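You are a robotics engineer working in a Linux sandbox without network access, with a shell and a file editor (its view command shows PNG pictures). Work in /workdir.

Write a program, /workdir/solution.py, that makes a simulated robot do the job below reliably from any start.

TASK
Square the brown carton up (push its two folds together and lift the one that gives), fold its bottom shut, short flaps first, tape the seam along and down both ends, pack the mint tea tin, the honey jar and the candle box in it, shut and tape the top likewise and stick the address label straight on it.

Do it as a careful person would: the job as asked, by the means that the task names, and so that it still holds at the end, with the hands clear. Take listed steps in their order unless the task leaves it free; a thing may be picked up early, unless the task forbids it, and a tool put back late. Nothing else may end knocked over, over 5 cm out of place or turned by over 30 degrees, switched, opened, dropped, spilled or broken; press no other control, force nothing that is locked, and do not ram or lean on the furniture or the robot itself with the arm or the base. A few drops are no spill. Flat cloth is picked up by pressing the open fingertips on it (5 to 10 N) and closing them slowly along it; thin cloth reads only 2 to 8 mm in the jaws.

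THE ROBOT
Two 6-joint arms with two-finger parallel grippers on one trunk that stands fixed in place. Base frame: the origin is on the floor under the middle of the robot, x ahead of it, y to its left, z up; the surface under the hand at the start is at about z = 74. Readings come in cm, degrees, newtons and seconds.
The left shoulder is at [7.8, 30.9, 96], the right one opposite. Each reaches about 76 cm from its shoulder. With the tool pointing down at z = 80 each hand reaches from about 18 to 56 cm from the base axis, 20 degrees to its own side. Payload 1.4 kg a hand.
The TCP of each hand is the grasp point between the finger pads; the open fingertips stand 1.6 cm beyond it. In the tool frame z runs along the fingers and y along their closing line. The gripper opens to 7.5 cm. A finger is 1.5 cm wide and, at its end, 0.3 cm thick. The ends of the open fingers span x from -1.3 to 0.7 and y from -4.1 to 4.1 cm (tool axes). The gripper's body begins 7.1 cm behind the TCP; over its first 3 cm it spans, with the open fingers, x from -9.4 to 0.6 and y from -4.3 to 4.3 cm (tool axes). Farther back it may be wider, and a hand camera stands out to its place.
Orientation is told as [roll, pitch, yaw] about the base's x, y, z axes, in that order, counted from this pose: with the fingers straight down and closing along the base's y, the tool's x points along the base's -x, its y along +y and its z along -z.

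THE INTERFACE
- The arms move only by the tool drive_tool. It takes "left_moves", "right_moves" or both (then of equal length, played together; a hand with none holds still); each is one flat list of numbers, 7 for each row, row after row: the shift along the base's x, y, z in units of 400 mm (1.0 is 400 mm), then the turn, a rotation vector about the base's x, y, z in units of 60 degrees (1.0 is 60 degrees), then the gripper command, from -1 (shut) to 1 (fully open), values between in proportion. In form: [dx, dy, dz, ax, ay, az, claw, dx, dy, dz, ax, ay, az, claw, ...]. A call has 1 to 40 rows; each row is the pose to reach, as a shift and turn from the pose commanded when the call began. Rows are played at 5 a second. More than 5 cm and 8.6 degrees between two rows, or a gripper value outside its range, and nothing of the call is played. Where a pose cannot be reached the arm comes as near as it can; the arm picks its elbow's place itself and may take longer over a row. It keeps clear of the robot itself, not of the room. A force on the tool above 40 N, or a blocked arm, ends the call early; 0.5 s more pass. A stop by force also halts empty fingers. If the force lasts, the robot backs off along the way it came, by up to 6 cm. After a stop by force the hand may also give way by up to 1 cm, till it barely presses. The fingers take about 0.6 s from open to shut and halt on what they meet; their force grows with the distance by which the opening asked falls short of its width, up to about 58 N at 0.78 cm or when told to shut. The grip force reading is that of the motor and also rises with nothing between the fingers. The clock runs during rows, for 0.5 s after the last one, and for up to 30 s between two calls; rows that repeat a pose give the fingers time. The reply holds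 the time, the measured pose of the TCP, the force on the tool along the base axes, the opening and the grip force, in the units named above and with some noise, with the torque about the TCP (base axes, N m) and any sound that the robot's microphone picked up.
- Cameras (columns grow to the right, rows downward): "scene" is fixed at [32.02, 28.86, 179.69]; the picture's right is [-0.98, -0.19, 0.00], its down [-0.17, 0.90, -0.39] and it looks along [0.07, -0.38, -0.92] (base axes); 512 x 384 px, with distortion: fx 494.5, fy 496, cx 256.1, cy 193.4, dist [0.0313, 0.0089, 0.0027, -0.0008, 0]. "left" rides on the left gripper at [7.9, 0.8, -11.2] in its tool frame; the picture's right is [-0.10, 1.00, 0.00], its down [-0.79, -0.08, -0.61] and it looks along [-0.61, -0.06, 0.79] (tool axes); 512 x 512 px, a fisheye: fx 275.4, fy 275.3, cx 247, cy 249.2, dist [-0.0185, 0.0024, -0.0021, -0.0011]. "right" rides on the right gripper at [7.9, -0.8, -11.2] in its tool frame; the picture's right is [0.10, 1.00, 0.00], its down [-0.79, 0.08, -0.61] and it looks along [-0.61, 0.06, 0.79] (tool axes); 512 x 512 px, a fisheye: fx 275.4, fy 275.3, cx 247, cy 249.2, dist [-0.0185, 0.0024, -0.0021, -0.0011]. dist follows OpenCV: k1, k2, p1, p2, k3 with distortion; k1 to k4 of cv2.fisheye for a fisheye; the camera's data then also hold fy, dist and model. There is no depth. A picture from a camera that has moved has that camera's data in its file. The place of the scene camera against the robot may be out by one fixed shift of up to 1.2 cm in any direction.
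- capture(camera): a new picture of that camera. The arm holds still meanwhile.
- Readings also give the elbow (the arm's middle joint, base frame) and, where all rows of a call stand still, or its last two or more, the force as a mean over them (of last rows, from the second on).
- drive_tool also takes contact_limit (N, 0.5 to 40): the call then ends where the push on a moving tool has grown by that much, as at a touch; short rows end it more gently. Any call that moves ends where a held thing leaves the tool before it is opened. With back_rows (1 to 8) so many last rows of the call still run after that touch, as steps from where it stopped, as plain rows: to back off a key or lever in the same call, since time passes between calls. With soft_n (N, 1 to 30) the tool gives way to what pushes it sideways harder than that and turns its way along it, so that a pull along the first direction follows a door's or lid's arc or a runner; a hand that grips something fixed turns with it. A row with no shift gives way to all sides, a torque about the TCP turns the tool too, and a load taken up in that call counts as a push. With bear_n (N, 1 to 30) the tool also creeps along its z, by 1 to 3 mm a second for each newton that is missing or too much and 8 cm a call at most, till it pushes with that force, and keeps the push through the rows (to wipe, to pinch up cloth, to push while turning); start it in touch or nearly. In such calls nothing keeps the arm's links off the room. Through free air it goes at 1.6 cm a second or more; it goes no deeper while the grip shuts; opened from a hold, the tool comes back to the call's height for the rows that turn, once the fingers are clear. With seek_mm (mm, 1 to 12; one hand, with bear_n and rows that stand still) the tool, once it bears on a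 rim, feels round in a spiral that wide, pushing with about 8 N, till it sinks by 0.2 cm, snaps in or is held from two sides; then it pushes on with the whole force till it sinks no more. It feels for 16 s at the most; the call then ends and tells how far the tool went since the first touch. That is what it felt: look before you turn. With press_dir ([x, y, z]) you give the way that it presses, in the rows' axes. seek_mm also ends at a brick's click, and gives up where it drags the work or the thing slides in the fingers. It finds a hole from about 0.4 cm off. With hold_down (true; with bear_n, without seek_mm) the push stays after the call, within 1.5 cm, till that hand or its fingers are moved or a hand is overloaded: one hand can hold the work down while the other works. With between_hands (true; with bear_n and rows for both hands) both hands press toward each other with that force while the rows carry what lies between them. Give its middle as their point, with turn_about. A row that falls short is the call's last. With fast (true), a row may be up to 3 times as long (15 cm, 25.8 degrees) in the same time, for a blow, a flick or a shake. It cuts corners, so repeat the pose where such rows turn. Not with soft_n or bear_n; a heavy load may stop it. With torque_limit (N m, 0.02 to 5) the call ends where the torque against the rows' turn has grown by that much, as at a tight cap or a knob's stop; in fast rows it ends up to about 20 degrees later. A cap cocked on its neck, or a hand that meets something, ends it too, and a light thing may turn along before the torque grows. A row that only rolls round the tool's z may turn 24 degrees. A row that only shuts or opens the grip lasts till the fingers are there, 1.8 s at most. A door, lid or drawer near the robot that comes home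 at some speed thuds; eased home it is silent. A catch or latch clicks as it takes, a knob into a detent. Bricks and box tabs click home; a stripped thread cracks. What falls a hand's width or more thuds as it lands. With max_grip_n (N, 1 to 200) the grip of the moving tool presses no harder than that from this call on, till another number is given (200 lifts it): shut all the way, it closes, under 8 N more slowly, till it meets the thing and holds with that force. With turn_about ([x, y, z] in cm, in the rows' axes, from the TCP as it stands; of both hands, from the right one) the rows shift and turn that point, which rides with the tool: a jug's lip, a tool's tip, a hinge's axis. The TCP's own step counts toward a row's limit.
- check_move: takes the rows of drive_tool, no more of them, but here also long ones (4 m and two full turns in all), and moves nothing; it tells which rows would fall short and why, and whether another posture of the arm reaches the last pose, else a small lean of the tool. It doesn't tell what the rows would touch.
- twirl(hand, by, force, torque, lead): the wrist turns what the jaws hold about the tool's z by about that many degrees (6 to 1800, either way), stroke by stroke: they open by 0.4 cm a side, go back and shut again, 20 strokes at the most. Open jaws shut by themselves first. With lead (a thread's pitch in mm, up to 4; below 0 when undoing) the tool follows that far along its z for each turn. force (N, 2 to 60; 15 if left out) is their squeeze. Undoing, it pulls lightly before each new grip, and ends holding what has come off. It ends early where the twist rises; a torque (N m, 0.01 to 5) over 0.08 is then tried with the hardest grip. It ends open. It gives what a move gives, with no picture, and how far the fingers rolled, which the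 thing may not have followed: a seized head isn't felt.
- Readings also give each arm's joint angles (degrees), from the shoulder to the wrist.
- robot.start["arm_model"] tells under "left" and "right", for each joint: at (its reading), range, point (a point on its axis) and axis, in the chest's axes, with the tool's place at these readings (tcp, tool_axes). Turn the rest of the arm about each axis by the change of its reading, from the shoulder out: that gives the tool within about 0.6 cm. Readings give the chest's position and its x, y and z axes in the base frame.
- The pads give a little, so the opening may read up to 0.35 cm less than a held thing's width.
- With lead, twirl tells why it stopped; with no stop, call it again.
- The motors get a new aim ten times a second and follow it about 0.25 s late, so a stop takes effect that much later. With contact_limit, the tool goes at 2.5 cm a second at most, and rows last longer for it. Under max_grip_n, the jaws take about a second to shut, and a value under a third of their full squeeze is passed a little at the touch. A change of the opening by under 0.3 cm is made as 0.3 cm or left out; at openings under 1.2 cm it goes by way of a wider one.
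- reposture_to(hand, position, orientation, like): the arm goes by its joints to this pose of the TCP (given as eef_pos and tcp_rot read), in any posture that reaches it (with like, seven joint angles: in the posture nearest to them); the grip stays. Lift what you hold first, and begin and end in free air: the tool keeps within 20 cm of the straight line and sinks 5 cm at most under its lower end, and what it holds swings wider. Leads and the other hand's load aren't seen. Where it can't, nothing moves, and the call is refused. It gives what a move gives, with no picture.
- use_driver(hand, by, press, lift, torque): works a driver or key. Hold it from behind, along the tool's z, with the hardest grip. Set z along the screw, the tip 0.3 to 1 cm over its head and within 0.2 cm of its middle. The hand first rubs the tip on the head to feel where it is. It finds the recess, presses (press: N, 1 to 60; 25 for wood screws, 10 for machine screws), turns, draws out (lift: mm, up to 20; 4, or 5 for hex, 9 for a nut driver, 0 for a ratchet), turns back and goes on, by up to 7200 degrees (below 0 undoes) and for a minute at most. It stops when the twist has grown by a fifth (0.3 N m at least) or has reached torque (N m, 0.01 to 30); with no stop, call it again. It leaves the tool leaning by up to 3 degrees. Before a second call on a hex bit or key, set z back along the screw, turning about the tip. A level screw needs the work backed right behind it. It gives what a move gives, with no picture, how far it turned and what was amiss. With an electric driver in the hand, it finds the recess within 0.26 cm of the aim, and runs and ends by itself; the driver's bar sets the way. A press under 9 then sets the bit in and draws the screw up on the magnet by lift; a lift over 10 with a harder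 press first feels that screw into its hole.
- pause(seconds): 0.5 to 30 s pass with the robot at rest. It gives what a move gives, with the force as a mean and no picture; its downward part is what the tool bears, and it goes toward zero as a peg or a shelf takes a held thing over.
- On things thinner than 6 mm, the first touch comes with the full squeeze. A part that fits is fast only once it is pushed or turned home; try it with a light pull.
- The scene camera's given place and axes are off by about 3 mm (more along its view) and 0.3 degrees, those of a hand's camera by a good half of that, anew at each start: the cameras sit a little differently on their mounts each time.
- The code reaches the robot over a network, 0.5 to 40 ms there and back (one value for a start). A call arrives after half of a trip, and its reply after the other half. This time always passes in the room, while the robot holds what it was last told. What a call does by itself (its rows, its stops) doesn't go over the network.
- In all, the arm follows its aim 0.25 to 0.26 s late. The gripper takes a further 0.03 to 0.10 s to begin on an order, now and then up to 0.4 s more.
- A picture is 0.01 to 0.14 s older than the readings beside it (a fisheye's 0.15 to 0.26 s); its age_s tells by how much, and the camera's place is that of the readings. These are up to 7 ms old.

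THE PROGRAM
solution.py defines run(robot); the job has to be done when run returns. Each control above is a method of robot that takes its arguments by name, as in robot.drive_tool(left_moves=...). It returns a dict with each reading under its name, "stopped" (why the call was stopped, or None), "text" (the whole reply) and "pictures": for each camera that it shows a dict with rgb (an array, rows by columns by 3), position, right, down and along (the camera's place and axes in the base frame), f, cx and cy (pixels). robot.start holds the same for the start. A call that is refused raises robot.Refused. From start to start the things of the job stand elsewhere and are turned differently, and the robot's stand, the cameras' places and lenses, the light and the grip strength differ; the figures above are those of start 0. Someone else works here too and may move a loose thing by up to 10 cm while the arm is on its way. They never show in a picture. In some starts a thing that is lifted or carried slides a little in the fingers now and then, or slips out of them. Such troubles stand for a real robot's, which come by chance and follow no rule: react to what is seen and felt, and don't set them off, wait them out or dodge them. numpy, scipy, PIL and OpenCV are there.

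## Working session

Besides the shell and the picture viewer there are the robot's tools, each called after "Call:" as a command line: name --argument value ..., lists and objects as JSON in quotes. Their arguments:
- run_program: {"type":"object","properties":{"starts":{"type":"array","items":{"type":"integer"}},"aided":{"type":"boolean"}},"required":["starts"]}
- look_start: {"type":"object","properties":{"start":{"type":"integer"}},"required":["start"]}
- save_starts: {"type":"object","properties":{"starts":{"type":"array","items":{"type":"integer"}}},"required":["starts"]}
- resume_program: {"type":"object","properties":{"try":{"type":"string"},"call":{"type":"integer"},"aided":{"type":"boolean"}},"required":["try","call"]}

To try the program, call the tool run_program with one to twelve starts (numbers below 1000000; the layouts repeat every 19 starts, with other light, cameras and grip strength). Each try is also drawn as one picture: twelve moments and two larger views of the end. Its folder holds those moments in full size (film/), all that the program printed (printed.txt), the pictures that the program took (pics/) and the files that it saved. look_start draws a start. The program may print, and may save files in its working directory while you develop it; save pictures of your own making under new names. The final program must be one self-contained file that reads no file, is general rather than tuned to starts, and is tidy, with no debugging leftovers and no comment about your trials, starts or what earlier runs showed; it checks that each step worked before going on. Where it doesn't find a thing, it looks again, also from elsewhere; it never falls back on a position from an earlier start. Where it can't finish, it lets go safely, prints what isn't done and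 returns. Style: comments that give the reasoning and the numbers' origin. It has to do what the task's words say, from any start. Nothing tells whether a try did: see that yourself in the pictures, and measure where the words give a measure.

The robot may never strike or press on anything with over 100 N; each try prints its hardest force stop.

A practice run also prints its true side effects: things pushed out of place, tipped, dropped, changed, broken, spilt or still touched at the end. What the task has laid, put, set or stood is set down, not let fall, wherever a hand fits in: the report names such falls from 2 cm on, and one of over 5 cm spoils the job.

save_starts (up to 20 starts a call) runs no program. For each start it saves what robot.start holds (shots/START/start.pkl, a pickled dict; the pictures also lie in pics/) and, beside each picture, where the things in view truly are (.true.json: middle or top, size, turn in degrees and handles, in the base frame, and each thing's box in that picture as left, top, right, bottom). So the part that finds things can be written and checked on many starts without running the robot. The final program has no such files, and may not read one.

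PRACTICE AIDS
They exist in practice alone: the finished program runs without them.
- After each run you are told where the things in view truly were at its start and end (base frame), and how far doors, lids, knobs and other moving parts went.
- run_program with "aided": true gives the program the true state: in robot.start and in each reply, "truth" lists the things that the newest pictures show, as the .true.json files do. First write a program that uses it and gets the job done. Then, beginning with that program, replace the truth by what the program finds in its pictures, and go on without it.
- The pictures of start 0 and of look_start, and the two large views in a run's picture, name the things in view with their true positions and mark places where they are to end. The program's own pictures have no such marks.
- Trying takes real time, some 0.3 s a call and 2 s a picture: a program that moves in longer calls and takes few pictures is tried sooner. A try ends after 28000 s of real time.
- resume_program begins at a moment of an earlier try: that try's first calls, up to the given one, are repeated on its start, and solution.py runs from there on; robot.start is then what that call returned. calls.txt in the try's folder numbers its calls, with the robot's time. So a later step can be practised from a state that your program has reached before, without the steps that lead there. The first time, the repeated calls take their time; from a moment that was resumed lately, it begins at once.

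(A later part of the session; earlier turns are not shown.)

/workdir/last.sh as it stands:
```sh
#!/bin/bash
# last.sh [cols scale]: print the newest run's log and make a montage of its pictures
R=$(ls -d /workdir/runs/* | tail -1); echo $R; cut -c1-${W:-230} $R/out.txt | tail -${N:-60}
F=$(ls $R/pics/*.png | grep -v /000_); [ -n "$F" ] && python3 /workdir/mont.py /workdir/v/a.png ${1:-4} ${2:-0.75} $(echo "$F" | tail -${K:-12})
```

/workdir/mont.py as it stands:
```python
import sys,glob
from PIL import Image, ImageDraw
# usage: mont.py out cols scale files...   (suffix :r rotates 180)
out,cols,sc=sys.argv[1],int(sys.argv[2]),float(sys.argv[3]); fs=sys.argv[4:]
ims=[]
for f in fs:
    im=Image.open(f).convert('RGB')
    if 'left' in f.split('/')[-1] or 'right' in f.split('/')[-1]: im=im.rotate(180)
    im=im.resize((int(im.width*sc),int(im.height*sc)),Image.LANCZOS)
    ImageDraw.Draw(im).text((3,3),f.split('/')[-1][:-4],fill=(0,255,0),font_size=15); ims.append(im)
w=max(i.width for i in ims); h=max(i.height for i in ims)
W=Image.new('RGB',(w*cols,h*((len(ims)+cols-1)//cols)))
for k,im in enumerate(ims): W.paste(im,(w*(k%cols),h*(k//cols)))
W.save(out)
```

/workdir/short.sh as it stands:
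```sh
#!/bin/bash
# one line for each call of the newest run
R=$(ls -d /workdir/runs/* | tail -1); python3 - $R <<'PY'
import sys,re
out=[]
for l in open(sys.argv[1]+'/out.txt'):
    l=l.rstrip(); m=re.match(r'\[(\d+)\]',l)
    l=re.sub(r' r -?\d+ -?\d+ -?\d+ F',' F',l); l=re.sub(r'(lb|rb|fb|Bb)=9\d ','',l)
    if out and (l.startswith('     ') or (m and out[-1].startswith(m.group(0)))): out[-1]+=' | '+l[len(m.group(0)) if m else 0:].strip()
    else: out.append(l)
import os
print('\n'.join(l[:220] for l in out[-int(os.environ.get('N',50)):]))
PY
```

```bash
cd /workdir && cat src/geo.py src/dev.py; cat dry.py solution.py
```

```text
from kin import *
TABLE = 74.0
TIP = V(-0.3, 0, 1.6)
LEN, WID, HGT, FLAP, CARD = 22.4, 15.4, 9.6, 7.5, 0.35

def box(c, size, R=np.eye(3)):
    return V(*c), np.asarray(R, float), V(*size) / 2
def bar(a, b, width):
    return box((a + b) / 2, (width, width, np.linalg.norm(b - a) + width / 2), frame(b - a, V(0.01, 0.02, 1)))
def box_distance(P, boxes):
    d = np.full(P.shape[:-1], 99.0, np.float32); P = P.astype(np.float32)
    for c, R, h in boxes:
        o = np.abs(P @ R.astype(np.float32) - (c @ R).astype(np.float32)) - h.astype(np.float32)
        m = np.maximum(np.maximum(o[..., 0], o[..., 1]), o[..., 2]); o = np.maximum(o, 0)
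        d = np.minimum(d, np.where(m > 0, np.sqrt(np.einsum('...i,...i', o, o)), m))
    return d

def hand_balls(h, gap):
    """(x, y, z, radius) in the tool frame"""
    out = []; g = gap / 2
    for back in (0, 1, 2, 3.2, 4.5, 5.9):
        thick, wide = 0.3 + 0.39 * back, 1.1 + 1.45 * back
        out += [(x, s * (g + thick), 1.6 - back, 0) for x in np.linspace(0.3, 0.3 - wide, 2 + int(back * 0.5)) for s in (-1, 1)]
        r, ys = (0.9 * thick, [0]) if gap < 1 else (thick / 2, [-g - thick / 2, g + thick / 2])
        out += [(x, y, 1.6 - back, r) for x in np.linspace(0.3 - r, 0.3 - wide + 1.8 * r, 3) for y in ys if back]
    w = max(4.4, g + 2.7)
    out += [(x, y, z, 0.8) for x in np.linspace(-8.7, -0.3, 5) for z, u in ((-5.3, w - 0.8), (-7.5, 3.5)) for y in np.linspace(-u, u, 5)]
    out += [(-4.4, 0, z, 3.0) for z in (-10, -12.5, -15, -17.5)]
    out += [(8.6, 0.8 * SIDE[h], -12.1, 1.9), (5.2, 0.5 * SIDE[h], -12, 1.1), (2, 0.3 * SIDE[h], -11.6, 1.1)]
    return np.array(out)

def carton_boxes(C, R, upper=(0, 0), lower=(0, 0)):
    """R: length, width, tube axis; flap angles (short, long)"""
    out = []
    for k, (half, span) in enumerate(((LEN / 2, WID), (WID / 2, LEN))):
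        for s in (-1, 1):
            n, t, u = s * R[:, k], R[:, 1 - k], R[:, 2]
            out.append(box(C + n * half, (CARD, span + CARD, HGT), np.column_stack([n, t, u])))
            for e, ang in ((1, upper[k]), (-1, lower[k])):
                a = math.radians(ang); d = e * u * math.cos(a) - n * math.sin(a)
                out.append(box(C + n * half + e * u * HGT / 2 + d * FLAP / 2, (CARD, span, FLAP), np.column_stack([np.cross(t, d), t, d])))
    return out

def knee(j, ax):
    d = j[3] - j[2]; c, s = math.cos(math.radians(BEND)), math.sin(math.radians(BEND))
    return j[3] - (d * c + np.cross(ax[1], d) * s) * c

class Read(tuple): pass
def arm_boxes(a, q, gap):
    return link_boxes(a, q + a.off, a.t, gap) + [Read(x) for x in link_boxes(a, q, 0, gap)]
def link_boxes(a, q, t, gap):
    p, R, j, ax = fk(a.h, q, True); p = p + t; j = [x + t for x in j]; k = knee(j, ax)
    T = lambda c, size: box(p + R @ V(*c), size, R)
    return [T((-1.5, 0, 0.1), (4, gap + 2, 3)), T((-3.5, 0, -3), (8, gap + 5, 3)), T((-4.5, 0, -6.4), (10, max(10, gap + 5.7), 4)), T((-4.4, 0, -14), (6, 6, 12)),
            T((6.5, 0.8 * SIDE[a.h], -11.7), (8, 4.5, 4.5)), bar(j[3], j[4], 6.5), bar(k, j[3], 7), box((j[2] + k) / 2, (10, 10, 15), frame(k - j[2], ax[1])), bar(j[1], j[2], 7.5)]

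def arm_points(h, q, B):
    p, R, j, ax = fk(h, q, True); k = knee(j, ax)
    L = np.stack([j[3] * t + j[4] * (1 - t) for t in (0.4, 1)] + [k * t + j[3] * (1 - t) for t in (0.17, 0.34, 0.5, 0.67, 0.84)] + [j[1] * t + j[2] * (1 - t) for t in (0.2, 0.4, 0.6)] + [j[2], k], 1)
    return np.concatenate([p[:, None] + B[:, :3] @ R.transpose(0, 2, 1), L], 1), np.r_[B[:, 3], np.full(L.shape[1] - 2, 4.2), 6, 6]

def clearance(a, q, gap, things, work=(), near=0.2, fingers=True):
    """Least distance for each posture in q. Near the fingertips less is asked of the distance to `work`."""
    q = np.atleast_2d(q); B = B0 = hand_balls(a.h, gap)
    if getattr(a, 'held', None) is not None: B = np.vstack([B, a.held])
    P, r = arm_points(a.h, q + a.off, B); P = P + a.t
    d = box_distance(P, [x for x in things if not isinstance(x, Read)]) - r
    if len(work):
        far = np.hypot(np.hypot(B[:, 0] - TIP[0], np.abs(B[:, 1]) - gap / 2), B[:, 2] - TIP[2]); far = np.r_[far, np.full(12, 30)]
        w = box_distance(P, work) - r + 0.3 * (far < 3)
        d = np.minimum(d, np.where(far < 1.5, 9, w * np.maximum(1, 10 / np.maximum(far, 1))))
    P, r = arm_points(a.h, q, B0)
    own = box_distance(P, [x for x in things if isinstance(x, Read)]) - r - 1
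    body = box_distance(P[:, :-5], [box((0, 0, 84), (31.6, 90, 8.4))]) - r[:-5] - 0.5
    return np.minimum(np.minimum(d.min(1), own.min(1)), body.min(1))

GRID = np.array([rot(Z, az) @ rot(Y, -lean) @ rot(Z, roll - az) @ R_DOWN for lean in range(0, 100, 10)
                 for az in np.arange(0, 360, 360 / max(1, round(30 * math.sin(math.radians(lean))))) for roll in range(0, 360, 15)])

def best_turn(a, points, gap, things, work=(), prefer=None, cands=None, at=TIP, refine=True):
    """The tool orientation in which the point `at` of the tool can visit all the points."""
    points = np.array(points)
    def score(Rs, keep):
        q, m = a.solve(points[None] - (Rs @ at)[:, None], Rs[:, None]); m = m.min(1)
        s = np.minimum(m / 6, 2) + (0 if prefer is None else prefer(Rs)); s[m < 1] = -99
        ok = np.argsort(-s)[:keep]; ok = ok[s[ok] > -99]
        if not len(ok): return -99, None, 0, 0
        each = lambda v, i: v[i] if len(v) and isinstance(v[0], list) else v
        c = np.min([clearance(a, q[ok, i], gap, each(things, i), each(work, i)) for i in range(len(points))], 0)
        tot = s[ok] + 3 * np.minimum(c, 2); i = tot.argmax()
        return tot[i], Rs[ok[i]], m[ok[i]], c[i]
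    best = score(GRID if cands is None else np.array(cands), 900)
    if best[1] is not None and cands is None and refine:
        rng = np.random.default_rng(0)
        for sd in (5, 2.5): best = max(best, score(from_rotvec(rng.normal(0, sd, (80, 3))) @ best[1], 80), key=lambda b: b[0])
    return best

def joint_line(h, q0, q1, step=2.5, rstep=5.0):
    p, R = fk(h, q0 + np.linspace(0, 1, 9)[:, None] * (q1 - q0))
    ang = np.degrees(np.arccos(np.clip((np.einsum('nij,nij->n', R[1:], R[:-1]) - 1) / 2, -1, 1)))
    n = max(1, math.ceil(8 * max(np.linalg.norm(np.diff(p, axis=0), axis=1).max() / step, ang.max() / rstep)))
    return q0 + np.arange(1, n + 1)[:, None] / n * (q1 - q0)

def find_path(a, q0, q1, gap, things, want=2.0):
    ends = clearance(a, np.array([q0, q1]), gap, things)
    def free(u, v):
        Q = joint_line(a.h, u, v, 1.5, 4); p = fk(a.h, Q)[0]
        need = np.minimum.reduce([np.full(len(Q), want)] + [e - 0.25 + 0.15 * np.linalg.norm(p - fk(a.h, x)[0], axis=1) for e, x in zip(ends, (q0, q1))])
        return (clearance(a, Q, gap, things) >= need).all()
    if free(q0, q1): return [q1]
    rng = np.random.default_rng(1); first, last = [], []
    for i in range(400):
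        t = rng.choice([0, 1, rng.random()]); p, R = fk(a.h, q0 + (q1 - q0) * t); spread = 1 + i / 40
        v, m = ik(a.h, p + rng.normal(0, 3, 3) * spread + Z * rng.uniform(3, 12) - R[:, 2] * rng.uniform(0, 8), from_rotvec(rng.normal(0, 6 * spread, 3)) @ R)
        if m < 0 or a.margin(v) < 3 or v[4] < 12 or v[4] > 168 or clearance(a, v, gap, things)[0] < want: continue
        f, l = free(q0, v), free(v, q1)
        if f and l: return [v, q1]
        if f:
            for u in last[-6:]:
                if free(v, u): return [v, u, q1]
            first.append(v)
        if l:
            for u in first[-6:]:
                if free(u, v): return [u, v, q1]
            last.append(v)
    return None

def track(a, points, gap, things, work=(), prefer=None, at=TIP, stiff=1.0, cands=GRID):
    """One tool orientation for each point, changing smoothly (shortest path over a grid of orientations)."""
    each = lambda v, i: v[i] if len(v) and isinstance(v[0], list) else v
    layers = []
    for i, P in enumerate(points):
        q, m = a.solve(P - cands @ at, cands); ok = np.flatnonzero(m > 1)
        if not len(ok): return None, 0, 0
        q, m = q[ok], m[ok]; c = clearance(a, q, gap, each(things, i), each(work, i))
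        loss = np.maximum(2 - m / 6, 0) ** 2 + 9 * np.maximum(2 - c, 0) ** 2 - (0 if prefer is None else prefer(cands[ok]))
        keep = np.argsort(loss)[:700]; ok, q, m, c, loss = ok[keep], q[keep], m[keep], c[keep], loss[keep]; back = None
        if layers:
            _, q0, _, _, l0, _ = layers[-1]
            step = l0[None] + stiff * ((q * q).sum(1)[:, None] + (q0 * q0).sum(1)[None] - 2 * q @ q0.T) / 900
            back = step.argmin(1); loss = loss + step.min(1)
        layers.append((ok, q, m, c, loss, back))
    k = layers[-1][4].argmin(); out = []
    for ok, q, m, c, loss, back in layers[::-1]:
        out.append((cands[ok[k]], m[k], c[k])); k = None if back is None else back[k]
    Rs, ms, cs = zip(*out[::-1])
    return list(Rs), min(ms), min(cs)

def thread(a, stages, stiff=1.0, keep=500):
    """stages: (positions, orientations, bonus, gap, things, work), each with its candidate poses. Picks one of each."""
    layers = []
    for P, R, bonus, gap, things, work in stages:
        q, m = a.solve(P, R); loss = np.maximum(2 - m / 6, 0) ** 2 - bonus; loss[m < 1] = 999
        ok = np.argsort(loss)[:2 * keep]; ok = ok[loss[ok] < 999]
        if not len(ok): return None, 0, 0, 999
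        c = clearance(a, q[ok], gap, things, work); loss = loss[ok] + 9 * np.maximum(2 - c, 0) ** 2
        i = np.argsort(loss)[:keep]; ok, c, loss = ok[i], c[i], loss[i]; q, m, back = q[ok], m[ok], None
        if layers:
            _, q0, _, _, l0, _ = layers[-1]
            step = l0[None] + stiff * ((q * q).sum(1)[:, None] + (q0 * q0).sum(1)[None] - 2 * q @ q0.T) / 900
            back = step.argmin(1); loss = loss + step.min(1)
        layers.append((ok, q, m, c, loss, back))
    k = layers[-1][4].argmin(); total = layers[-1][4][k]; out = []
    for ok, q, m, c, loss, back in layers[::-1]:
        out.append((ok[k], m[k], c[k])); k = None if back is None else back[k]
    ks, ms, cs = zip(*out[::-1])
    return list(ks), min(ms), min(cs), total
def grid(*axes): return np.stack(np.meshgrid(*axes, indexing='ij'), -1).reshape(-1, len(axes)).astype(float)
from bot import *
from geo import *
import json
def things18(gun=True):
    T = {t['name']: t for t in json.load(open('/workdir/shots/18/pics/000_scene.true.json'))['things']}
    out = [box((60, 0, 69), (90, 200, 10)), box((0, 0, 84), (31.6, 90, 8.4)), box((-4.6, 0, 115), (7, 7, 60)), box((-3, 0, 146), (20, 26, 16))]
    for k in ('mint tea tin', 'honey jar', 'candle box', 'gift tray'): out.append(box(T[k]['centre'], T[k]['size'], rot(Z, T[k]['yaw'])))
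    out.append(box((51, 17, 77.8), (14.5, 12, 7.6)))
    out.append(box((69, -15, 87.3), (1, 42, 32.8), rot(Y, 36)))
    if gun: out.append(box((42, -48, 77.4), (32, 15, 6.8)))
    return out
def travel(b, h, p, R, things, g=None, **kw):
    a = b.arm[h]; o = b.arm['left' if h == 'right' else 'right']; g = a.g if g is None else g
    q1 = b.rows(h, [(p, R)])[0][0]
    path = find_path(a, a.aim, q1, max(g, a.g), things + arm_boxes(o, o.aim, o.g))
    if path is None: raise Unreachable('no path')
    Q = np.vstack([joint_line(h, u, v, 3.5, 7) for u, v in zip([a.aim] + path, path)])
    b.play({h: [(q, g, None) for q in Q]}, tag=f'via{len(path) - 1}', **kw)
def both(b, tips, R, F=None, step=1.0, g=None, hold=0, **kw):
    """tips: {hand: [points]}; R: {hand: R or list}; F: {hand: force}"""
    rows = {h: [] for h in tips}; prev = {h: b.arm[h].goal for h in tips}
    for i in range(len(next(iter(tips.values())))):
        v = {h: tip(tips[h][i], R[h][i] if isinstance(R[h], list) else R[h]) for h in tips}
        n = max(len(interp(prev[h], v[h], step, 4)) for h in tips)
        for h in tips:
            f = None if F is None else F[h][i] if isinstance(F[h], list) else F[h]
            rows[h] += b.rows(h, interp(prev[h], v[h], n=n), g, f); prev[h] = v[h]
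    b.play({h: v + v[-1:] * hold for h, v in rows.items()}, **kw); b.angles()
def standing(b, s=1):
    t = b.truth['brown carton']; ex = rot(Z, t['yaw']) @ X
    if ex[1] > 0: ex = -ex
    ey = np.cross(Z, ex); return V(*t['centre']) + ey * 7.7 * s, ex, ey
def turn_poses(C0, yaw0, C1, yaw1, gam, flip, e0, e1, u=0, n=6, depth=1.5):
    out=[]
    for t in np.linspace(0,1,n):
        ph=90*t; Rz=rot(Z,yaw0+(yaw1-yaw0)*t); Rc=Rz@rot(X,-ph)
        C=C0+(C1-C0)*t; C[2]=74+12.3*math.sin(math.radians(ph))+7.85*math.cos(math.radians(ph))
        e=e0+(e1-e0)*t; Rf=Rc@rot(X,-e)
        p=C+Rc@V(u,-4.8,7.7)+Rf@V(0,depth-7.5,0)
        z=rot(Z,gam)@Y; y=Z*flip
        out.append((p,Rf@np.column_stack([np.cross(y,z),y,z]),C.copy(),Rc))
    return out
def true_carton(b):
    T = b.truth; t = T['brown carton']; ex = rot(Z, t['yaw']) @ X
    if ex[1] > 0: ex = -ex
    ey = np.cross(Z, ex)
    if 'back wall' in T: C = (V(*t['centre']) + V(*T['back wall']['centre'])) / 2
    elif 'left wall' in T and 'right wall' in T: C = (V(*T['left wall']['centre']) + V(*T['right wall']['centre'])) / 2
    else: C = V(*t['centre']) + ey * 7.7
    return C, ex, ey
def other(h): return 'left' if h == 'right' else 'right'
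def pair_turns(b, tips, T, work, gap=0, prefer=None):
    """Orientations for two hands that move together along the given tip paths."""
    R = {}; info = {}
    apart = unit((np.mean(tips['left'], 0) - np.mean(tips['right'], 0)) * V(1, 1, 0) + Y * 5)
    for h in ('right', 'left', 'right', 'left'):
        o = other(h); a = b.arm[o]; lean = (lambda Rs: -1.5 * SIDE[h] * (Rs[:, :, 2] @ apart) * (3 if o not in R else 0.3) + (0 if prefer is None else prefer(h, Rs)))
        th = [T + (arm_boxes(a, a.solve(*tip(p, R[o]))[0], gap) if o in R else []) for p in tips[o]]
        s, R[h], m, c = best_turn(b.arm[h], tips[h], gap, th, work, prefer=lean); info[h] = (m, c)
        if R[h] is None: raise Unreachable(h)
    for h in HANDS: print('  turn', h, R[h][:, 2], R[h][:, 0], 'margin %.0f clear %.1f' % info[h])
    return R
def flap_arc(C, n, half, a, r=5.8, side=1, along=V(0, 0, 0)):
    """n: inward normal of the wall; side 1: outer face"""
    a = math.radians(a); return C + along - n * half + Z * HGT / 2 + (Z * math.cos(a) + n * math.sin(a)) * r + (Z * math.sin(a) - n * math.cos(a)) * 0.4 * side
def folder(b, C, Rc, T, n, half, As, work, start, side=1, r=5.8, shift=0, prefer=None):
    arc = lambda h, a: flap_arc(C, n[h], half, a, r, side, -Rc[:, 0] * SIDE[h] * shift)
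    push = lambda h, a: side * (n[h] * math.cos(math.radians(a)) - Z * math.sin(math.radians(a)))
    R = pair_turns(b, {h: [arc(h, a) for a in As] for h in HANDS}, T, work, prefer=prefer)
    for h in ('right', 'left'): travel(b, h, *tip(arc(h, As[0]), R[h]), T + start, g=0)
    return lambda *A, F=0: both(b, {h: [arc(h, a) for a in A] for h in HANDS}, R, {h: [push(h, a) * F for a in A] for h in HANDS}, step=0.6)
def lift_off(b, d=5):
    b.play({h: b.through(h, [(b.arm[h].goal[0] + Z * d - b.arm[h].goal[1][:, 2] * 2, b.arm[h].goal[1])]) for h in HANDS})
from scipy.spatial.transform import Slerp
def folder(b, C, Rc, T, n, half, As, work, start, side=1, r=5.8, prefer=None, dry=False):
< truncated lines 244-405 >
...aths[h])]
            extra = [[box((p + q) / 2 + m * 19, (40, 60, 60), np.column_stack([m, np.cross(Z, m), Z]))] for m, p, q in zip(ms, paths[o], paths[h])]
        R[h], *info[h] = track(b.arm[h], paths[h], 0, [things + e for e in extra], work, prefer, stiff=3)
        if R[h] is None: raise Unreachable(h)
    for h in HANDS: print('  pair', h, R[h][0][:, 2], R[h][-1][:, 2], R[h][0][:, 0], 'margin %.0f clear %.1f' % tuple(info[h]))
    return R
def spread(b, C, Rc, T, n, half, flaps, to=-60, r=6.2, F=4):
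    As = (20, -5, -30, to); arc = lambda h, a: flap_arc(C, n[h], half, a, r, -1)
    k = 0 if half > 10 else 1
    work = lambda a: carton_boxes(C, Rc, [min(a, 0) if i == k else f for i, f in enumerate(flaps)], (90, 90))
    R = pair(b, {h: [arc(h, a) for a in As] for h in HANDS}, T, [work(a) for a in As])
    S = {h: Slerp(As[::-1], Rot.from_matrix(np.array(R[h][::-1]))) for h in HANDS}; turn = lambda h, a: S[h](a).as_matrix()
    for h in ('right', 'left'):
        p, r0 = tip(arc(h, As[0]), turn(h, As[0])); travel(b, h, p + Z * 3.5, r0, T + work(0), g=0)
    push = lambda h, a: -(n[h] * math.cos(math.radians(a)) - Z * math.sin(math.radians(a))) * F * np.clip((6 - a) / 18, 0, 1)
    for seg in ((20, 20, 12, 6), (0, -6, -12, -18), (-24, -30, -36, -42), np.r_[-48, -54, [to] * 30], (-50, -40, -30)):
        f = 0 if seg[0] == -50 else 1
        both(b, {h: [arc(h, a) for a in seg] for h in HANDS}, {h: [turn(h, a) for a in seg] for h in HANDS}, {h: [push(h, a) * f for a in seg] for h in HANDS}, step=0.7)
    lift_off(b, 4); b.angles()

GOODS = {'mint tea tin': V(5, 5, 6.8), 'honey jar': V(5, 5, 6.4), 'candle box': V(9, 4.6, 5)}
FLOOR = 74.75
def pack_options(a, name, P0, yaw0, C, Rc, slot, turn, things, others, n=12000, keep=500):
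    """Random grasps and set-downs; slot: (u, v) ranges; turn: yaw of the item in the carton."""
    rng = np.random.default_rng(0); size = GOODS[name]; U = lambda lo, hi: rng.uniform(lo, hi, n); rad = np.radians
    quarter = lambda: {'honey jar': U(0, 360), 'mint tea tin': 90 * rng.integers(0, 4, n), 'candle box': 180 * rng.integers(0, 2, n)}[name]
    lean = U(-45, 45); G = turns(2, rad(quarter())) @ turns(1, rad(lean)) @ R_DOWN
    deep = U(1.3, 2.0); along = U(-1, 1) * (size[0] - 5) * 0.35
    g = np.stack([along, 0 * along, size[2] - deep], -1) - G @ TIP
    R0 = rot(Z, yaw0); base0 = P0 - Z * size[2] / 2
    tilt, az = U(0, 1) * 16, U(0, 2 * np.pi)
    R1 = turns(2, az) @ turns(0, rad(tilt)) @ turns(2, -az) @ Rc @ turns(2, rad(quarter() + turn))
    u, v = U(*slot[0]), U(*slot[1]); base1 = C + np.stack([u, v, FLOOR - C[2] + 2.3 * np.sin(rad(tilt))], -1) @ Rc.T
    p0, p1 = base0 + g @ R0.T, base1 + np.einsum('nij,nj->ni', R1, g)
    (q0, m0), (q1, m1), (q2, m2) = a.solve(p0, R0 @ G), a.solve(p1, R1 @ G), a.solve(p1 + Z * 4, R1 @ G)
    m = np.minimum(np.minimum(m0, m1), m2); loss = np.maximum(2 - m / 4, 0) ** 2 + (tilt / 12) ** 2 + (lean / 50) ** 2 + (2 - deep)
    i = np.flatnonzero(m > 1)[:keep * 3]
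    if not len(i): return None
    gap = size[1] + 1.0
    c = clearance(a, q1[i], gap, things + others); k = np.argsort(loss[i] + 9 * np.maximum(1.5 - c, 0) ** 2)[:60]; i, c = i[k], c[k]
    c = np.minimum(c, clearance(a, q2[i], gap, things + others))
    tot = loss[i] + 9 * np.maximum(1.5 - c, 0) ** 2; k = tot.argmin(); j = i[k]
    return dict(loss=tot[k], c=c[k], m=m[j], tilt=tilt[j], lean=lean[j], deep=deep[j], u=u[j], v=v[j], p0=p0[j], R0=R0 @ G[j], p1=p1[j], R1=R1[j] @ G[j], g=g[j], G=G[j], item=R1[j], n=(m > 1).sum())

def search(cost, lo, hi, n=3000, rounds=4, seed=0):
    """Random search that narrows round the best few."""
    rng = np.random.default_rng(seed); lo, hi = V(*lo), V(*hi); x = rng.uniform(lo, hi, (n, len(lo))); f = cost(x)
    for i in range(rounds):
        k = np.argsort(f)[:max(2, 24 >> i)]; x, f = x[k], f[k]
        y = np.clip(x[rng.integers(len(x), size=240)] + rng.normal(0, 1, (240, len(lo))) * np.minimum(hi - lo, 90) * 0.12 * 0.65 ** i, lo, hi)
        x, f = np.vstack([x, y]), np.r_[f, cost(y)]
    return x[f.argmin()], f.min()
def pack_plan(a, name, P0, yaw0, C, Rc, slot, things, work, turn=0):
    size = GOODS[name]; step = {'honey jar': 1, 'mint tea tin': 90, 'candle box': 180}[name]; gap = size[1] + 1.0; rad = np.radians
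    def poses(x):
        j0, j1, lean, deep, along, tu, tv, u, v = x.T
        G = turns(2, rad(np.round(j0 / step) * step)) @ turns(1, rad(lean)) @ R_DOWN
        g = np.stack([along, 0 * along, size[2] - deep], -1) - G @ TIP
        R0 = rot(Z, yaw0); R1 = Rc @ turns(0, rad(tu)) @ turns(1, rad(tv)) @ turns(2, rad(np.round(j1 / step) * step + turn))
        base = C + np.stack([u, v, FLOOR - C[2] + size[1] / 2 * np.sin(rad(abs(tu))) + size[0] / 2 * np.sin(rad(abs(tv)))], -1) @ Rc.T
        return (P0 - Z * size[2] / 2 + g @ R0.T, R0 @ G), (base + np.einsum('nij,nj->ni', R1, g), R1 @ G), G, g
    info = {}
    def cost(x):
        (p0, R0), (p1, R1), G, g = poses(x); S = [a.solve(p, R) for p, R in ((p0, R0), (p0 + Z * 6, R0), (p1, R1), (p1 + Z * 3, R1))]
        m = np.min([s[1] for s in S], 0); f = np.maximum(2 - m / 4, 0) ** 2 + (x[:, 5] ** 2 + x[:, 6] ** 2) / 150 + (x[:, 2] / 50) ** 2 + (2.2 - x[:, 3]) + (x[:, 4] / 2) ** 2
        i = np.argsort(f)[:400]; i = i[m[i] > 1]; out = f + 999
        if len(i):
            c = np.min([clearance(a, S[k][0][i], gap, w) for k, w in ((0, things), (2, work), (3, work))], 0); shell = grid([-1, 0, 1], [-1, 0, 1], [0.3, 0.6, 1]) * size * V(.5, .5, 1) * (V(.8, .8, 1) if step == 1 else 1)
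            c = np.minimum(c, 0.5 + box_distance(p1[i, None] + (shell - g[i, None]) @ G[i] @ R1[i].transpose(0, 2, 1), work).min(1))
            out[i] = f[i] + 9 * np.maximum(1.5 - c, 0) ** 2; info.update(c=c[0], m=m[0])
        return out
    e = (size[0] - 5) * 0.5
    x, f = search(cost, (-180, -180, -45, 1.3, -e, -15, -15, slot[0][0], slot[1][0]), (180, 180, 45, 2.2, e, 15, 15, slot[0][1], slot[1][1]), 8000, 6); cost(x[None])
    print('  pack', name, x.round(1), 'loss %.1f c %.1f m %.0f' % (f, info['c'], info['m']))
    (p0, R0), (p1, R1), G, g = poses(x[None])
    pts = grid([-1, 1], [-1, 1], [0, 0.5, 1]) * (size - V(2, 2, 2)) * V(.5, .5, 1) + Z
    return dict(pick=(p0[0], R0[0]), place=(p1[0], R1[0]), gap=gap, held=np.c_[(pts - g[0]) @ G[0], np.full(len(pts), 1.15)], up=G[0].T @ Z,
                box=box(C + Rc @ V(x[7], x[8], FLOOR - C[2] + size[2] / 2), size, Rc @ rot(Z, turn)))
def descent(a, o, work):
    """poses from high above the carton down to the set-down"""
    p, R = o['place']; rng = np.random.default_rng(0); st = []; a.held = o['held']
    for z in (3, 6, 9, 12, 15, 18):
        k = (z - 3) / 15; n = 1 if z == 3 else 500; s = rng.random((n, 1))
        Rs = from_rotvec(rng.normal(0, 1, (n, 3)) * s * 30 * k ** 0.7) @ R; P = p + Z * z + rng.normal(0, 1, (n, 3)) * s * V(4, 4, 0) * k ** 0.7
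        tilt = np.degrees(np.arccos(np.clip((Rs @ o['up'])[:, 2], -1, 1)))
        st.append((P, Rs, -(tilt / 25) ** 2, o['gap'], work, ()))
    ks, m, c, loss = thread(a, st, 6, 250); a.held = None
    print('  descent m %.0f c %.1f' % (m, c), [int(np.degrees(np.arccos((s[1][k] @ o['up'])[2]))) for s, k in zip(st, ks)])
    return [(s[0][k], s[1][k]) for s, k in zip(st, ks)][::-1]
def pack(b, name, P0, yaw0, C, Rc, slot, T, W):
    h = 'left'; a = b.arm[h]; o = pack_plan(a, name, P0, yaw0, C, Rc, slot, T, W); D = descent(a, o, W); p, R = o['pick']; gap = o['gap']
    travel(b, h, p + Z * 4, R, T + W + [box(P0, GOODS[name], rot(Z, yaw0))], g=min(7.5, gap + 0.8)); b.go(h, p, R, step=0.8, hold=2)
    b.go(h, g=0, hold=6, max_grip_n=20); b.go(h, p + Z * 6, R, step=1.5); a.held = o['held']; a.g = 0; a.load = (2, V(0, 0, 3))
    show = lambda: print('     ', b.truth.get(name), a.gap)
    g0 = a.gap; travel(b, h, *D[0], T + W, g=0); show()
    b.play({h: b.through(h, D[1:], step=1.2, rstep=4)}); show()
    b.go(h, *o['place'], step=0.5, hold=2); show(); a.held = a.load = None
    b.go(h, g=gap, hold=4); show(); b.capture(h)
    b.play({h: b.through(h, D[::-1], step=1.5, rstep=5)}); show(); b.angles()
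    return o['box']

def carton_parts(C, R, up, low=(90, 90, 90, 90)):
    """flap angles in the order left, right, near, far"""
    out = []
    for i, (k, s) in enumerate(((0, -1), (0, 1), (1, -1), (1, 1))):
        half, span = ((LEN / 2, WID), (WID / 2, LEN))[k]; n, t, u = s * R[:, k], R[:, 1 - k], R[:, 2]
        out.append(box(C + n * half, (CARD, span + CARD, HGT), np.column_stack([n, t, u])))
        for e, ang in ((1, up[i]), (-1, low[i])):
            a = math.radians(ang); d = e * u * math.cos(a) - n * math.sin(a)
            out.append(box(C + n * half + e * u * HGT / 2 + d * FLAP / 2, (CARD, span, FLAP), np.column_stack([np.cross(t, d), t, d])))
    return out
def normal_push(n, a): return n * math.cos(math.radians(a)) - Z * math.sin(math.radians(a))
def shorts(b, C, Rc, T, up, ends, v=2.0, r=5.8, F=3.5):
    n = {'left': Rc[:, 0], 'right': -Rc[:, 0]}; a0 = min(up[:2]) - 18
    As = (a0, 0, 50, 100, 130, 155); ang = lambda h, a: min(a, ends[h]); arc = lambda h, a: flap_arc(C, n[h], 11.2, ang(h, a), r, 1, Rc[:, 1] * v)
    work = lambda a: carton_parts(C, Rc, [max(up[0], ang('left', a)), max(up[1], ang('right', a)), up[2], up[3]])
    R = pair(b, {h: [arc(h, a) for a in As] for h in HANDS}, T, [work(a) for a in As])
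    S = {h: Slerp(As, Rot.from_matrix(np.array(R[h]))) for h in HANDS}; turn = lambda h, a: S[h](min(a, 155)).as_matrix()
    for h in ('right', 'left'): travel(b, h, *tip(arc(h, a0), turn(h, a0)), T + work(a0), g=0)
    push = lambda h, a: normal_push(n[h], ang(h, a)) * F * np.clip((a - min(up[:2]) + 6) / 18, 0, 1)
    for seg in (range(int(a0), -10, 6), range(-10, 40, 6), range(40, 100, 6), range(100, 156, 6), [156] * 35):
        both(b, {h: [arc(h, a) for a in seg] for h in HANDS}, {h: [turn(h, a) for a in seg] for h in HANDS}, {h: [push(h, a) for a in seg] for h in HANDS}, step=0.8)
    h = 'right'; b.play({h: b.through(h, [tip(arc(h, a), turn(h, a)) for a in (140, 120, 100, 80, 60)], step=1)}); b.angles()
def long_flap(b, C, Rc, T, h, i, up, u, brace, r=6.2, F=5, to=90, lean=1):
    o = other(h); A = b.arm[o]; n = Rc[:, 1] * (1 if i == 2 else -1); arc = lambda a: flap_arc(C, n, 7.7, a, r, 1, Rc[:, 0] * u)
    a0 = up[i] - 18; As = (a0, 10, 50, 90); work = lambda a: carton_parts(C, Rc, [max(a, x) if k == i else x for k, x in enumerate(up)])
    Rs, m, c = track(b.arm[h], [arc(a) for a in As], 0, T + arm_boxes(A, A.q, 0), [work(a) for a in As])
    print('  turn', h, Rs[0][:, 2], Rs[-1][:, 2], Rs[0][:, 0], 'margin %.0f clear %.1f' % (m, c))
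    S = Slerp(As, Rot.from_matrix(np.array(Rs))); turn = lambda a: S(np.clip(a, a0, 90)).as_matrix()
    travel(b, h, *tip(arc(a0), turn(a0)), T + work(a0), g=0)
    al = list(np.arange(a0, to + 1, 5.0)) + [to] * 6
    b.stroke({h: [b.rows(h, [tip(arc(a), turn(a))], F=F * np.clip((a - up[i]) / 100, 0, 1) * normal_push(n, a))[0] for a in al]}, [h])
    return [b.rows(h, [tip(arc(a), turn(a))])[0] for a in range(to, 25, -5)]

def hold_both(b, C, Rc, T, up, u=-6, gap=4.5, F=10):
    """the open left hand presses both long flaps shut"""
    h = 'left'; a = b.arm[h]; top = C + Rc[:, 0] * u + Z * 5.15
    cands = [Rc @ rot(Y, -l) @ rot(Z, f) @ R_DOWN for l in range(10, 55, 5) for f in (0, 180)]
    s, R, m, c = best_turn(a, [top, top + Z * 6], gap, T, cands=cands, prefer=lambda Rs: -3 * abs(Rs[:, 2, 2] + 0.82)); print('  hold', R[:, 2], m, c)
    travel(b, h, *tip(top + Z * 6.5, R), T + carton_parts(C, Rc, up), g=gap)
    zs = np.linspace(6, 0, 13); b.stroke({h: [b.rows(h, [tip(top + Z * z, R)], F=-Z * min(F, 3 + (6 - z) * 1.3))[0] for z in zs]}, [], chunk=5)
    b.play({h: [(a.aim, gap, -Z * F)] * 3}); b.angles()

GLEAN = 18
GR = R_DOWN @ rot(Z, 180) @ rot(Y, GLEAN)     # tool axes in the gun's frame
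def gun_pose(P, s, el):
    hd = math.cos(math.radians(el)) * s + math.sin(math.radians(el)) * Z
    u = -hd; w = np.cross(Z, s); G = np.column_stack([u, np.cross(w, u), w])
    return P + G @ (HP - ROLLER), G @ GR
def gun_balls():
    B = [(3.7 + 3 * math.cos(a), 0.75 + 3 * math.sin(a), 0, 2.8) for a in np.arange(8) * math.pi / 4]
    B += [(u, -1.7, -0.6, 1.6) for u in (-14, -11, -8)] + [(10, -2, w, 1.5) for w in (-1.3, 1.3)] + [(14.15, -5.05, w, 1.2) for w in (-1.5, 1.5)]
    B = np.array(B); B[:, :3] = (B[:, :3] - HP) @ GR; return B
def roller_of(a): p, R = a.pose; return p + R @ ((ROLLER - HP) @ GR)
def roll(b, C, ex, pts, step=1.0, extra=None, **kw):
    """pts: (u, z, el, Fu, Fz)"""
    rows = []; a = b.arm['right']; prev = a.goal
    for u, z, el, fu, fz in pts:
        pose = gun_pose(C + ex * u + Z * z, -ex, el); F = ex * fu + Z * fz
        arm = pose[1] @ ((ROLLER - HP) @ GR) / 100
        rows += b.rows('right', interp(prev, pose, step, 3), F=np.r_[F, np.cross(arm, F)]); prev = pose
    b.play({'right': rows, **(extra or {})}, **kw); d = roller_of(a) - C
    print('     roller', V(d @ ex, d @ np.cross(Z, ex), d[2]), 'want', pts[-1])
"""Runs src/exp.py against a robot that simply obeys, to catch errors and unreachable poses."""
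import sys, os, json, pickle, copy; sys.path.insert(0, '/workdir/src'); os.makedirs('/tmp/dry', exist_ok=True); os.chdir('/tmp/dry')
import bot; from bot import *
class Fake:
    class Refused(Exception): pass
    def __init__(s): s.start = pickle.load(open('/workdir/shots/18/start.pkl', 'rb')); s.b = None
    def truth(s): return [dict(t, name=t['name']) for t in s.b.truth.values()]
    def drive_tool(s, **k):
        r = {x: v for x, v in s.b.last.items() if x != 'pictures'}; r.update(text='clock', stopped=None, truth=s.truth())
        for h in HANDS:
            if h + '_moves' in k:
                m = V(*k[h + '_moves'][-7:]); p, R = s.b.arm[h].cmd; p, R = p + m[:3] * 40, from_rotvec(m[3:6] * 60) @ R
                r[h + '_eef_pos'], r[h + '_tcp_rot'], r[h + '_joint angles'], r[h + '_finger_gap'] = list(p), list(to_rpy(R)), list(np.insert(ik(h, p, R)[0], 2, 0)), round((m[6] + 1) * 3.75, 2)
        return r
    def capture(s, camera): return dict(pictures=s.start['pictures'], truth=s.truth())
    def pause(s, seconds): return s.b.last
f = Fake(); play = Bot.play; cap = Bot.capture
def p2(s, *a, **k): f.b = s; return play(s, *a, **k)
def c2(s, *a, **k): f.b = s; return cap(s, *a, **k)
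Bot.play, Bot.capture = p2, c2
import exp, io, contextlib, traceback
o = io.StringIO()
with contextlib.redirect_stdout(o):
    try: exp.run(f); print('DRY OK')
    except Exception: traceback.print_exc(file=o, limit=-3)
L = o.getvalue().split('\n')
print('\n'.join(l[:200] for l in L if '-v' in sys.argv or not l.startswith(('[', '     '))))
import sys; sys.path.insert(0, '/workdir/src')
def run(robot):
    import exp, time, contextlib, traceback
    t = time.time()
    with open('out.txt', 'w', buffering=1) as f, contextlib.redirect_stdout(f):
        try: exp.run(robot)
        except Exception: traceback.print_exc(file=f); sys.stderr.write('EXC\n')
    print('wall', round(time.time() - t))
```

Call:
resume_program --try "074_start18" --call 304 --aided true

```text
start 18: the program ran to its end; ended at 762 s after 35 calls; force stops 0; side effects: parcel gun is still touched; picture: runs/075_start18/film.png
truly, at the start (base frame, cm): brown carton middle [40.7, -8.1, 74.2], turned -85.0 degrees; mint tea tin middle [31.5, 24.4, 78.0], turned -90.0 degrees; brown carton inside top [36.5, -8.5, 81.8], turned -85.0 degrees; honey jar middle [31.5, 17.0, 77.8], turned -90.0 degrees; candle box middle [31.5, 9.6, 77.1], turned 0.0 degrees; address label middle [49.4, 17.0, 81.5], turned -90.0 degrees; brown carton front bottom flap middle [32.1, -8.8, 74.2], turned to 0.0 degrees (shut 90.0, open 0.0); brown carton left bottom flap middle [32.2, -5.3, 74.8], turned to 0.0 degrees (shut 90.0, open 0.0); brown carton left wall middle [40.4, -4.6, 74.8], turned to 2.0 degrees (shut 90.0, open 0.0); brown carton back bottom flap middle [33.3, -23.8, 75.1], turned to 0.0 degrees (shut 90.0, open 0.0); brown carton back wall middle [41.9, -23.1, 75.1],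 turned to 178.0 degrees (shut 90.0, open 0.0); brown carton left top flap middle [48.7, -4.0, 74.8], turned to 0.0 degrees (shut 90.0, open 0.0); brown carton front top flap middle [49.3, -7.4, 74.2], turned to 0.0 degrees (shut 90.0, open 0.0); brown carton back top flap middle [50.5, -22.4, 75.1], turned to 0.0 degrees (shut 90.0, open 0.0); gift tray middle [31.5, 17.0, 74.7], turned -90.0 degrees; leaflet middle [69.0, -15.0, 87.3], turned -90.0 degrees
truly, at the end (base frame, cm): brown carton middle [45.5, -11.6, 79.0], turned -69.0 degrees; mint tea tin middle [37.7, -6.0, 78.1], turned 112.0 degrees; address label middle [49.4, 17.0, 81.5], turned -90.0 degrees; red tape gun middle [27.9, 7.8, 95.1], turned -71.0 degrees; gift tray middle [31.5, 17.0, 74.7], turned -90.0 degrees; brown carton left wall middle [34.5, -4.2, 79.0], turned to 87.5 degrees (shut 90.0, open 0.0); brown carton left top flap middle [36.0, -7.7, 83.4], turned to 90.0 degrees (shut 90.0, open 0.0); label feeder middle [52.0, 17.0, 77.7], turned -90.0 degrees; brown carton front top flap middle [42.0, -13.0, 83.8], turned to 90.3 degrees (shut 90.0, open 0.0); brown carton back top flap middle [35.0, -16.3, 83.8], turned to 90.3 degrees (shut 90.0, open 0.0); brown carton back wall middle [31.4, -17.6, 79.0], turned to 92.5 degrees (shut 90.0, open 0.0); brown carton right top flap middle [40.9, -21.6, 83.1], turned to 95.1 degrees (shut 90.0, open 0.0); brown carton right wall middle [42.4, -25.1, 79.0], turned to 87.5 degrees (shut 90.0, open 0.0)
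truly, parts that move: brown carton front bottom flap turns from 90 (shut) to 0 (open) degrees: 0 at the start, 0 to 90.2 on the way, 90 at the end; brown carton left bottom flap turns from 90 (shut) to 0 (open) degrees: 0 at the start, 0 to 0 on the way, 0 at the end; brown carton left wall turns from 90 (shut) to 0 (open) degrees: 2 at the start, 2 to 87.5 on the way, 87.5 at the end; brown carton back bottom flap turns from 90 (shut) to 0 (open) degrees: 0 at the start, 0 to 90.2 on the way, 90 at the end; brown carton back wall turns from 90 (shut) to 0 (open) degrees: 178 at the start, 92.5 to 178 on the way, 92.5 at the end; brown carton left top flap turns from 90 (shut) to 0 (open) degrees: 0 at the start, 0 to 106.4 on the way, 90 at the end; brown carton front top flap turns from 90 (shut) to 0 (open) degrees: 0 at the start, -32.1 to 90.3 on the way, 90.3 at the end; brown carton back top flap turns from 90 (shut) to 0 (open) degrees: 0 at the start, -31 to 90.4 on the way, 90.3 at the end
wall 153
```

```bash
cd /workdir && ./short.sh; N=1 ./last.sh 3 1
```

```text
[305] via1 r 39.8 -54.3 86.5 e -0.2 0.0 -0.1 F -3 5 0
[306] via1 r 39.3 -55.6 85.5 e -0.0 -0.1 0.1 F -2 4 0
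[307]  r 39.3 -55.6 76.5 e -0.3 0.1 -0.1 F -0 0 2
[308]  r 39.3 -55.6 76.5 e -0.2 -0.2 -0.2 F -1 -1 2 gap 2.17
[309]  r 39.3 -55.6 90.5 e 0.2 -0.5 0.1 F 1 -1 -6 gap 2.17
{'name': 'red tape gun', 'centre': [42.1, -50.9, 90.6], 'size': [30.7, 12.5, 5.8], 'yaw': 45.0, 'tilt': 1, 'foot_top_z': [87.4, 93.7], 'handles': [[36.7, -58.8, 90.7]]} [ 39.3  -55.64  76.5 ]
  hold [ 0.21 -0.54 -0.82] 60.82873716741805 9.805854797363281
[310] via1 l 35.0 -6.1 91.8 e -1.1 0.7 -1.1 F 3 -4 -1
[311]  l 35.0 -6.1 89.3 e -0.5 0.7 -1.0 F 0 1 7 | lt=89 ft=64 Bt=63 rt=95 th=88 [44.8, -10.1, 79.0] -69.0 90
[312]  l 35.0 -6.1 86.8 e -0.5 0.7 -0.9 F -1 1 10 | lt=90 ft=86 Bt=85 rt=95 th=88 [44.8, -10.1, 79.0] -69.0 90
[313]  l 35.0 -6.1 85.3 e -0.5 0.7 0.1 F -1 3 18 | lt=90 ft=90 Bt=90 rt=95 th=88 [44.8, -10.1, 79.0] -69.0 90
[314]  l 35.0 -6.1 85.3 e -0.5 0.7 0.1 F -2 3 18 | lt=90 ft=90 Bt=90 rt=95 th=88 [44.8, -10.1, 79.0] -69.0 90
[315] via0 r 48.9 -40.6 93.2 e -0.1 -0.1 -0.4 F 3 -3 -7 gap 2.17
[316]  r 48.9 -40.6 93.2 e -0.1 -0.0 -0.3 F 4 -5 -5 gap 2.17
MARK ready call 316
[317]  r 47.7 -37.3 93.2 e -0.4 0.1 -0.1 F 4 -10 -6 gap 2.17
   !! None ['heard: rip'] | roller [12.25 -0.44 -0.06] want (12.5, 0, 125, -6, 0) | lt=90 ft=90 Bt=90 rt=95 th=88 [44.8, -10.1, 79.0] -69.0 90
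[318]  r 47.2 -36.1 98.8 e -0.1 0.1 0.0 F 3 -7 -7 gap 2.17
   !! None ['heard: snap, rip, rip'] | roller [12.22 -0.18  4.63] want (12.5, 4.5, 120, -6, 0)
[319]  r 44.0 -27.7 104.1 e 0.1 -0.1 -0.2 F 1 -1 4 gap 2.17
   !! None ['heard: rip'] | roller [ 9.73 -0.15  6.12] want (9.5, 6.3, 100, 0, -5)
[320]  r 41.3 -20.7 104.1 e -0.3 0.1 -0.3 F 4 -1 2 gap 2.17
   !! None ['heard: rip, rip'] | roller [ 1.75 -0.55  6.06] want (2, 6.3, 100, -0.7, -5) | lt=90 ft=90 Bt=90 rt=95 th=88 [44.8, -10.1, 79.0] -69.0 90
[321]  l 34.0 -3.4 89.4 e 0.2 -0.0 -0.0 F 4 -4 0
[322] via0 l 22.0 36.0 98.0 e 0.3 0.1 -0.2 F 3 0 2 | rt=95 Bt=90 ft=90 lt=90 th=88 [44.8, -10.1, 79.0] -69.0 90
[323]  r 32.1 3.2 104.0 e -0.6 1.0 -1.3 F 1 -4 -5 gap 2.17
   !! None ['heard: rip, rip, rip, rip, rip'] | roller [-11.85  -0.51   4.78] want (-10, 6.3, 60, -0.7, -5) | lt=90 ft=90 Bt=90 rt=95 th=88 [44.8, -10.1, 79.0] -69.0 90
MARK top call 324
[325]  r 28.2 13.5 100.7 e -0.2 0.5 0.0 F 2 -6 -6 gap 2.17 | roller [-15.38   0.05   6.7 ] want (-14.5, 7, 38, -0.7, 0) | lt=90 ft=90 Bt=90 rt=95 th=88 [44.8, -10.1, 79.0] -69.0 90
[327]  r 28.2 13.5 97.5 e -0.1 -0.1 -0.2 F -1 0 -2 gap 2.17 | roller [-14.41  -0.2    3.73] want (-14.5, 3.8, 38, 0, 0) | lt=90 ft=90 Bt=90 rt=95 th=88 [44.8, -10.1, 79.0] -69.0 90
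[329]  r 28.7 12.1 97.2 e 0.0 -0.4 -0.4 F -2 7 -5 gap 2.17 | roller [-11.81  -0.4    3.82] want (-13, 3.5, 38, 1, 0) | lt=90 ft=90 Bt=90 rt=95 th=88 [44.8, -10.1, 79.0] -69.0 90
[330]  r 28.9 11.4 97.2 e -0.0 -0.5 -0.3 F -2 7 -5 gap 2.17 | roller [-11.05  -0.43   3.9 ] want (-12.3, 3.5, 38, 1, 0) | lt=90 ft=90 Bt=90 rt=95 th=88 [44.8, -10.1, 79.0] -69.0 90
[331]  r 29.2 10.8 97.2 e -0.2 -0.3 -0.2 F -3 7 -4 gap 2.17 | roller [-10.8   -0.38   3.84] want (-11.6, 3.5, 38, 1, 0) | lt=90 ft=90 Bt=90 rt=95 th=88 [44.9, -10.1, 79.0] -69.0 90
[332]  r 29.5 10.0 94.2 e -0.3 -0.2 0.4 F -3 2 -0 gap 2.17 | roller [-10.53  -0.38   1.15] want (-10.8, 0.5, 38, 2, 0) | lt=90 ft=90 Bt=90 rt=95 th=88 [44.9, -10.3, 79.0] -69.0 90
MARK wall call 333
[334]  r 30.1 8.5 95.6 e -0.1 -0.4 0.1 F -1 7 -5 gap 2.17 | roller [-9.91 -0.44  1.04] want (-10.8, 0.5, 44, 2, 0) | lt=90 ft=90 Bt=90 rt=95 th=88 [45.2, -11.2, 79.0] -69.0 90
[335]  r 30.7 6.9 96.7 e -0.1 -0.4 -0.0 F -1 8 -4 gap 2.17 | roller [-9.73 -0.35  0.96] want (-10.8, 0.5, 50, 2, 0) | lt=90 ft=90 Bt=90 rt=95 th=88 [45.5, -11.5, 79.0] -69.0 90
[336]  r 31.3 5.2 97.7 e -0.1 -0.2 0.1 F -1 7 -4 gap 2.17
   !! None ['heard: snap'] | roller [-9.93 -0.32  0.99] want (-10.8, 0.5, 56, 2, 0) | lt=90 ft=90 Bt=90 rt=95 th=88 [45.5, -11.6, 79.0] -69.0 90
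[337]  r 28.8 11.7 98.2 e -0.1 0.1 0.0 F 2 -7 -4 gap 2.17 | roller [-16.23  -0.1    1.99] want (-16, 2, 50, 0, 0)
MARK end call 339
/workdir/runs/075_start18
MARK end call 339
```

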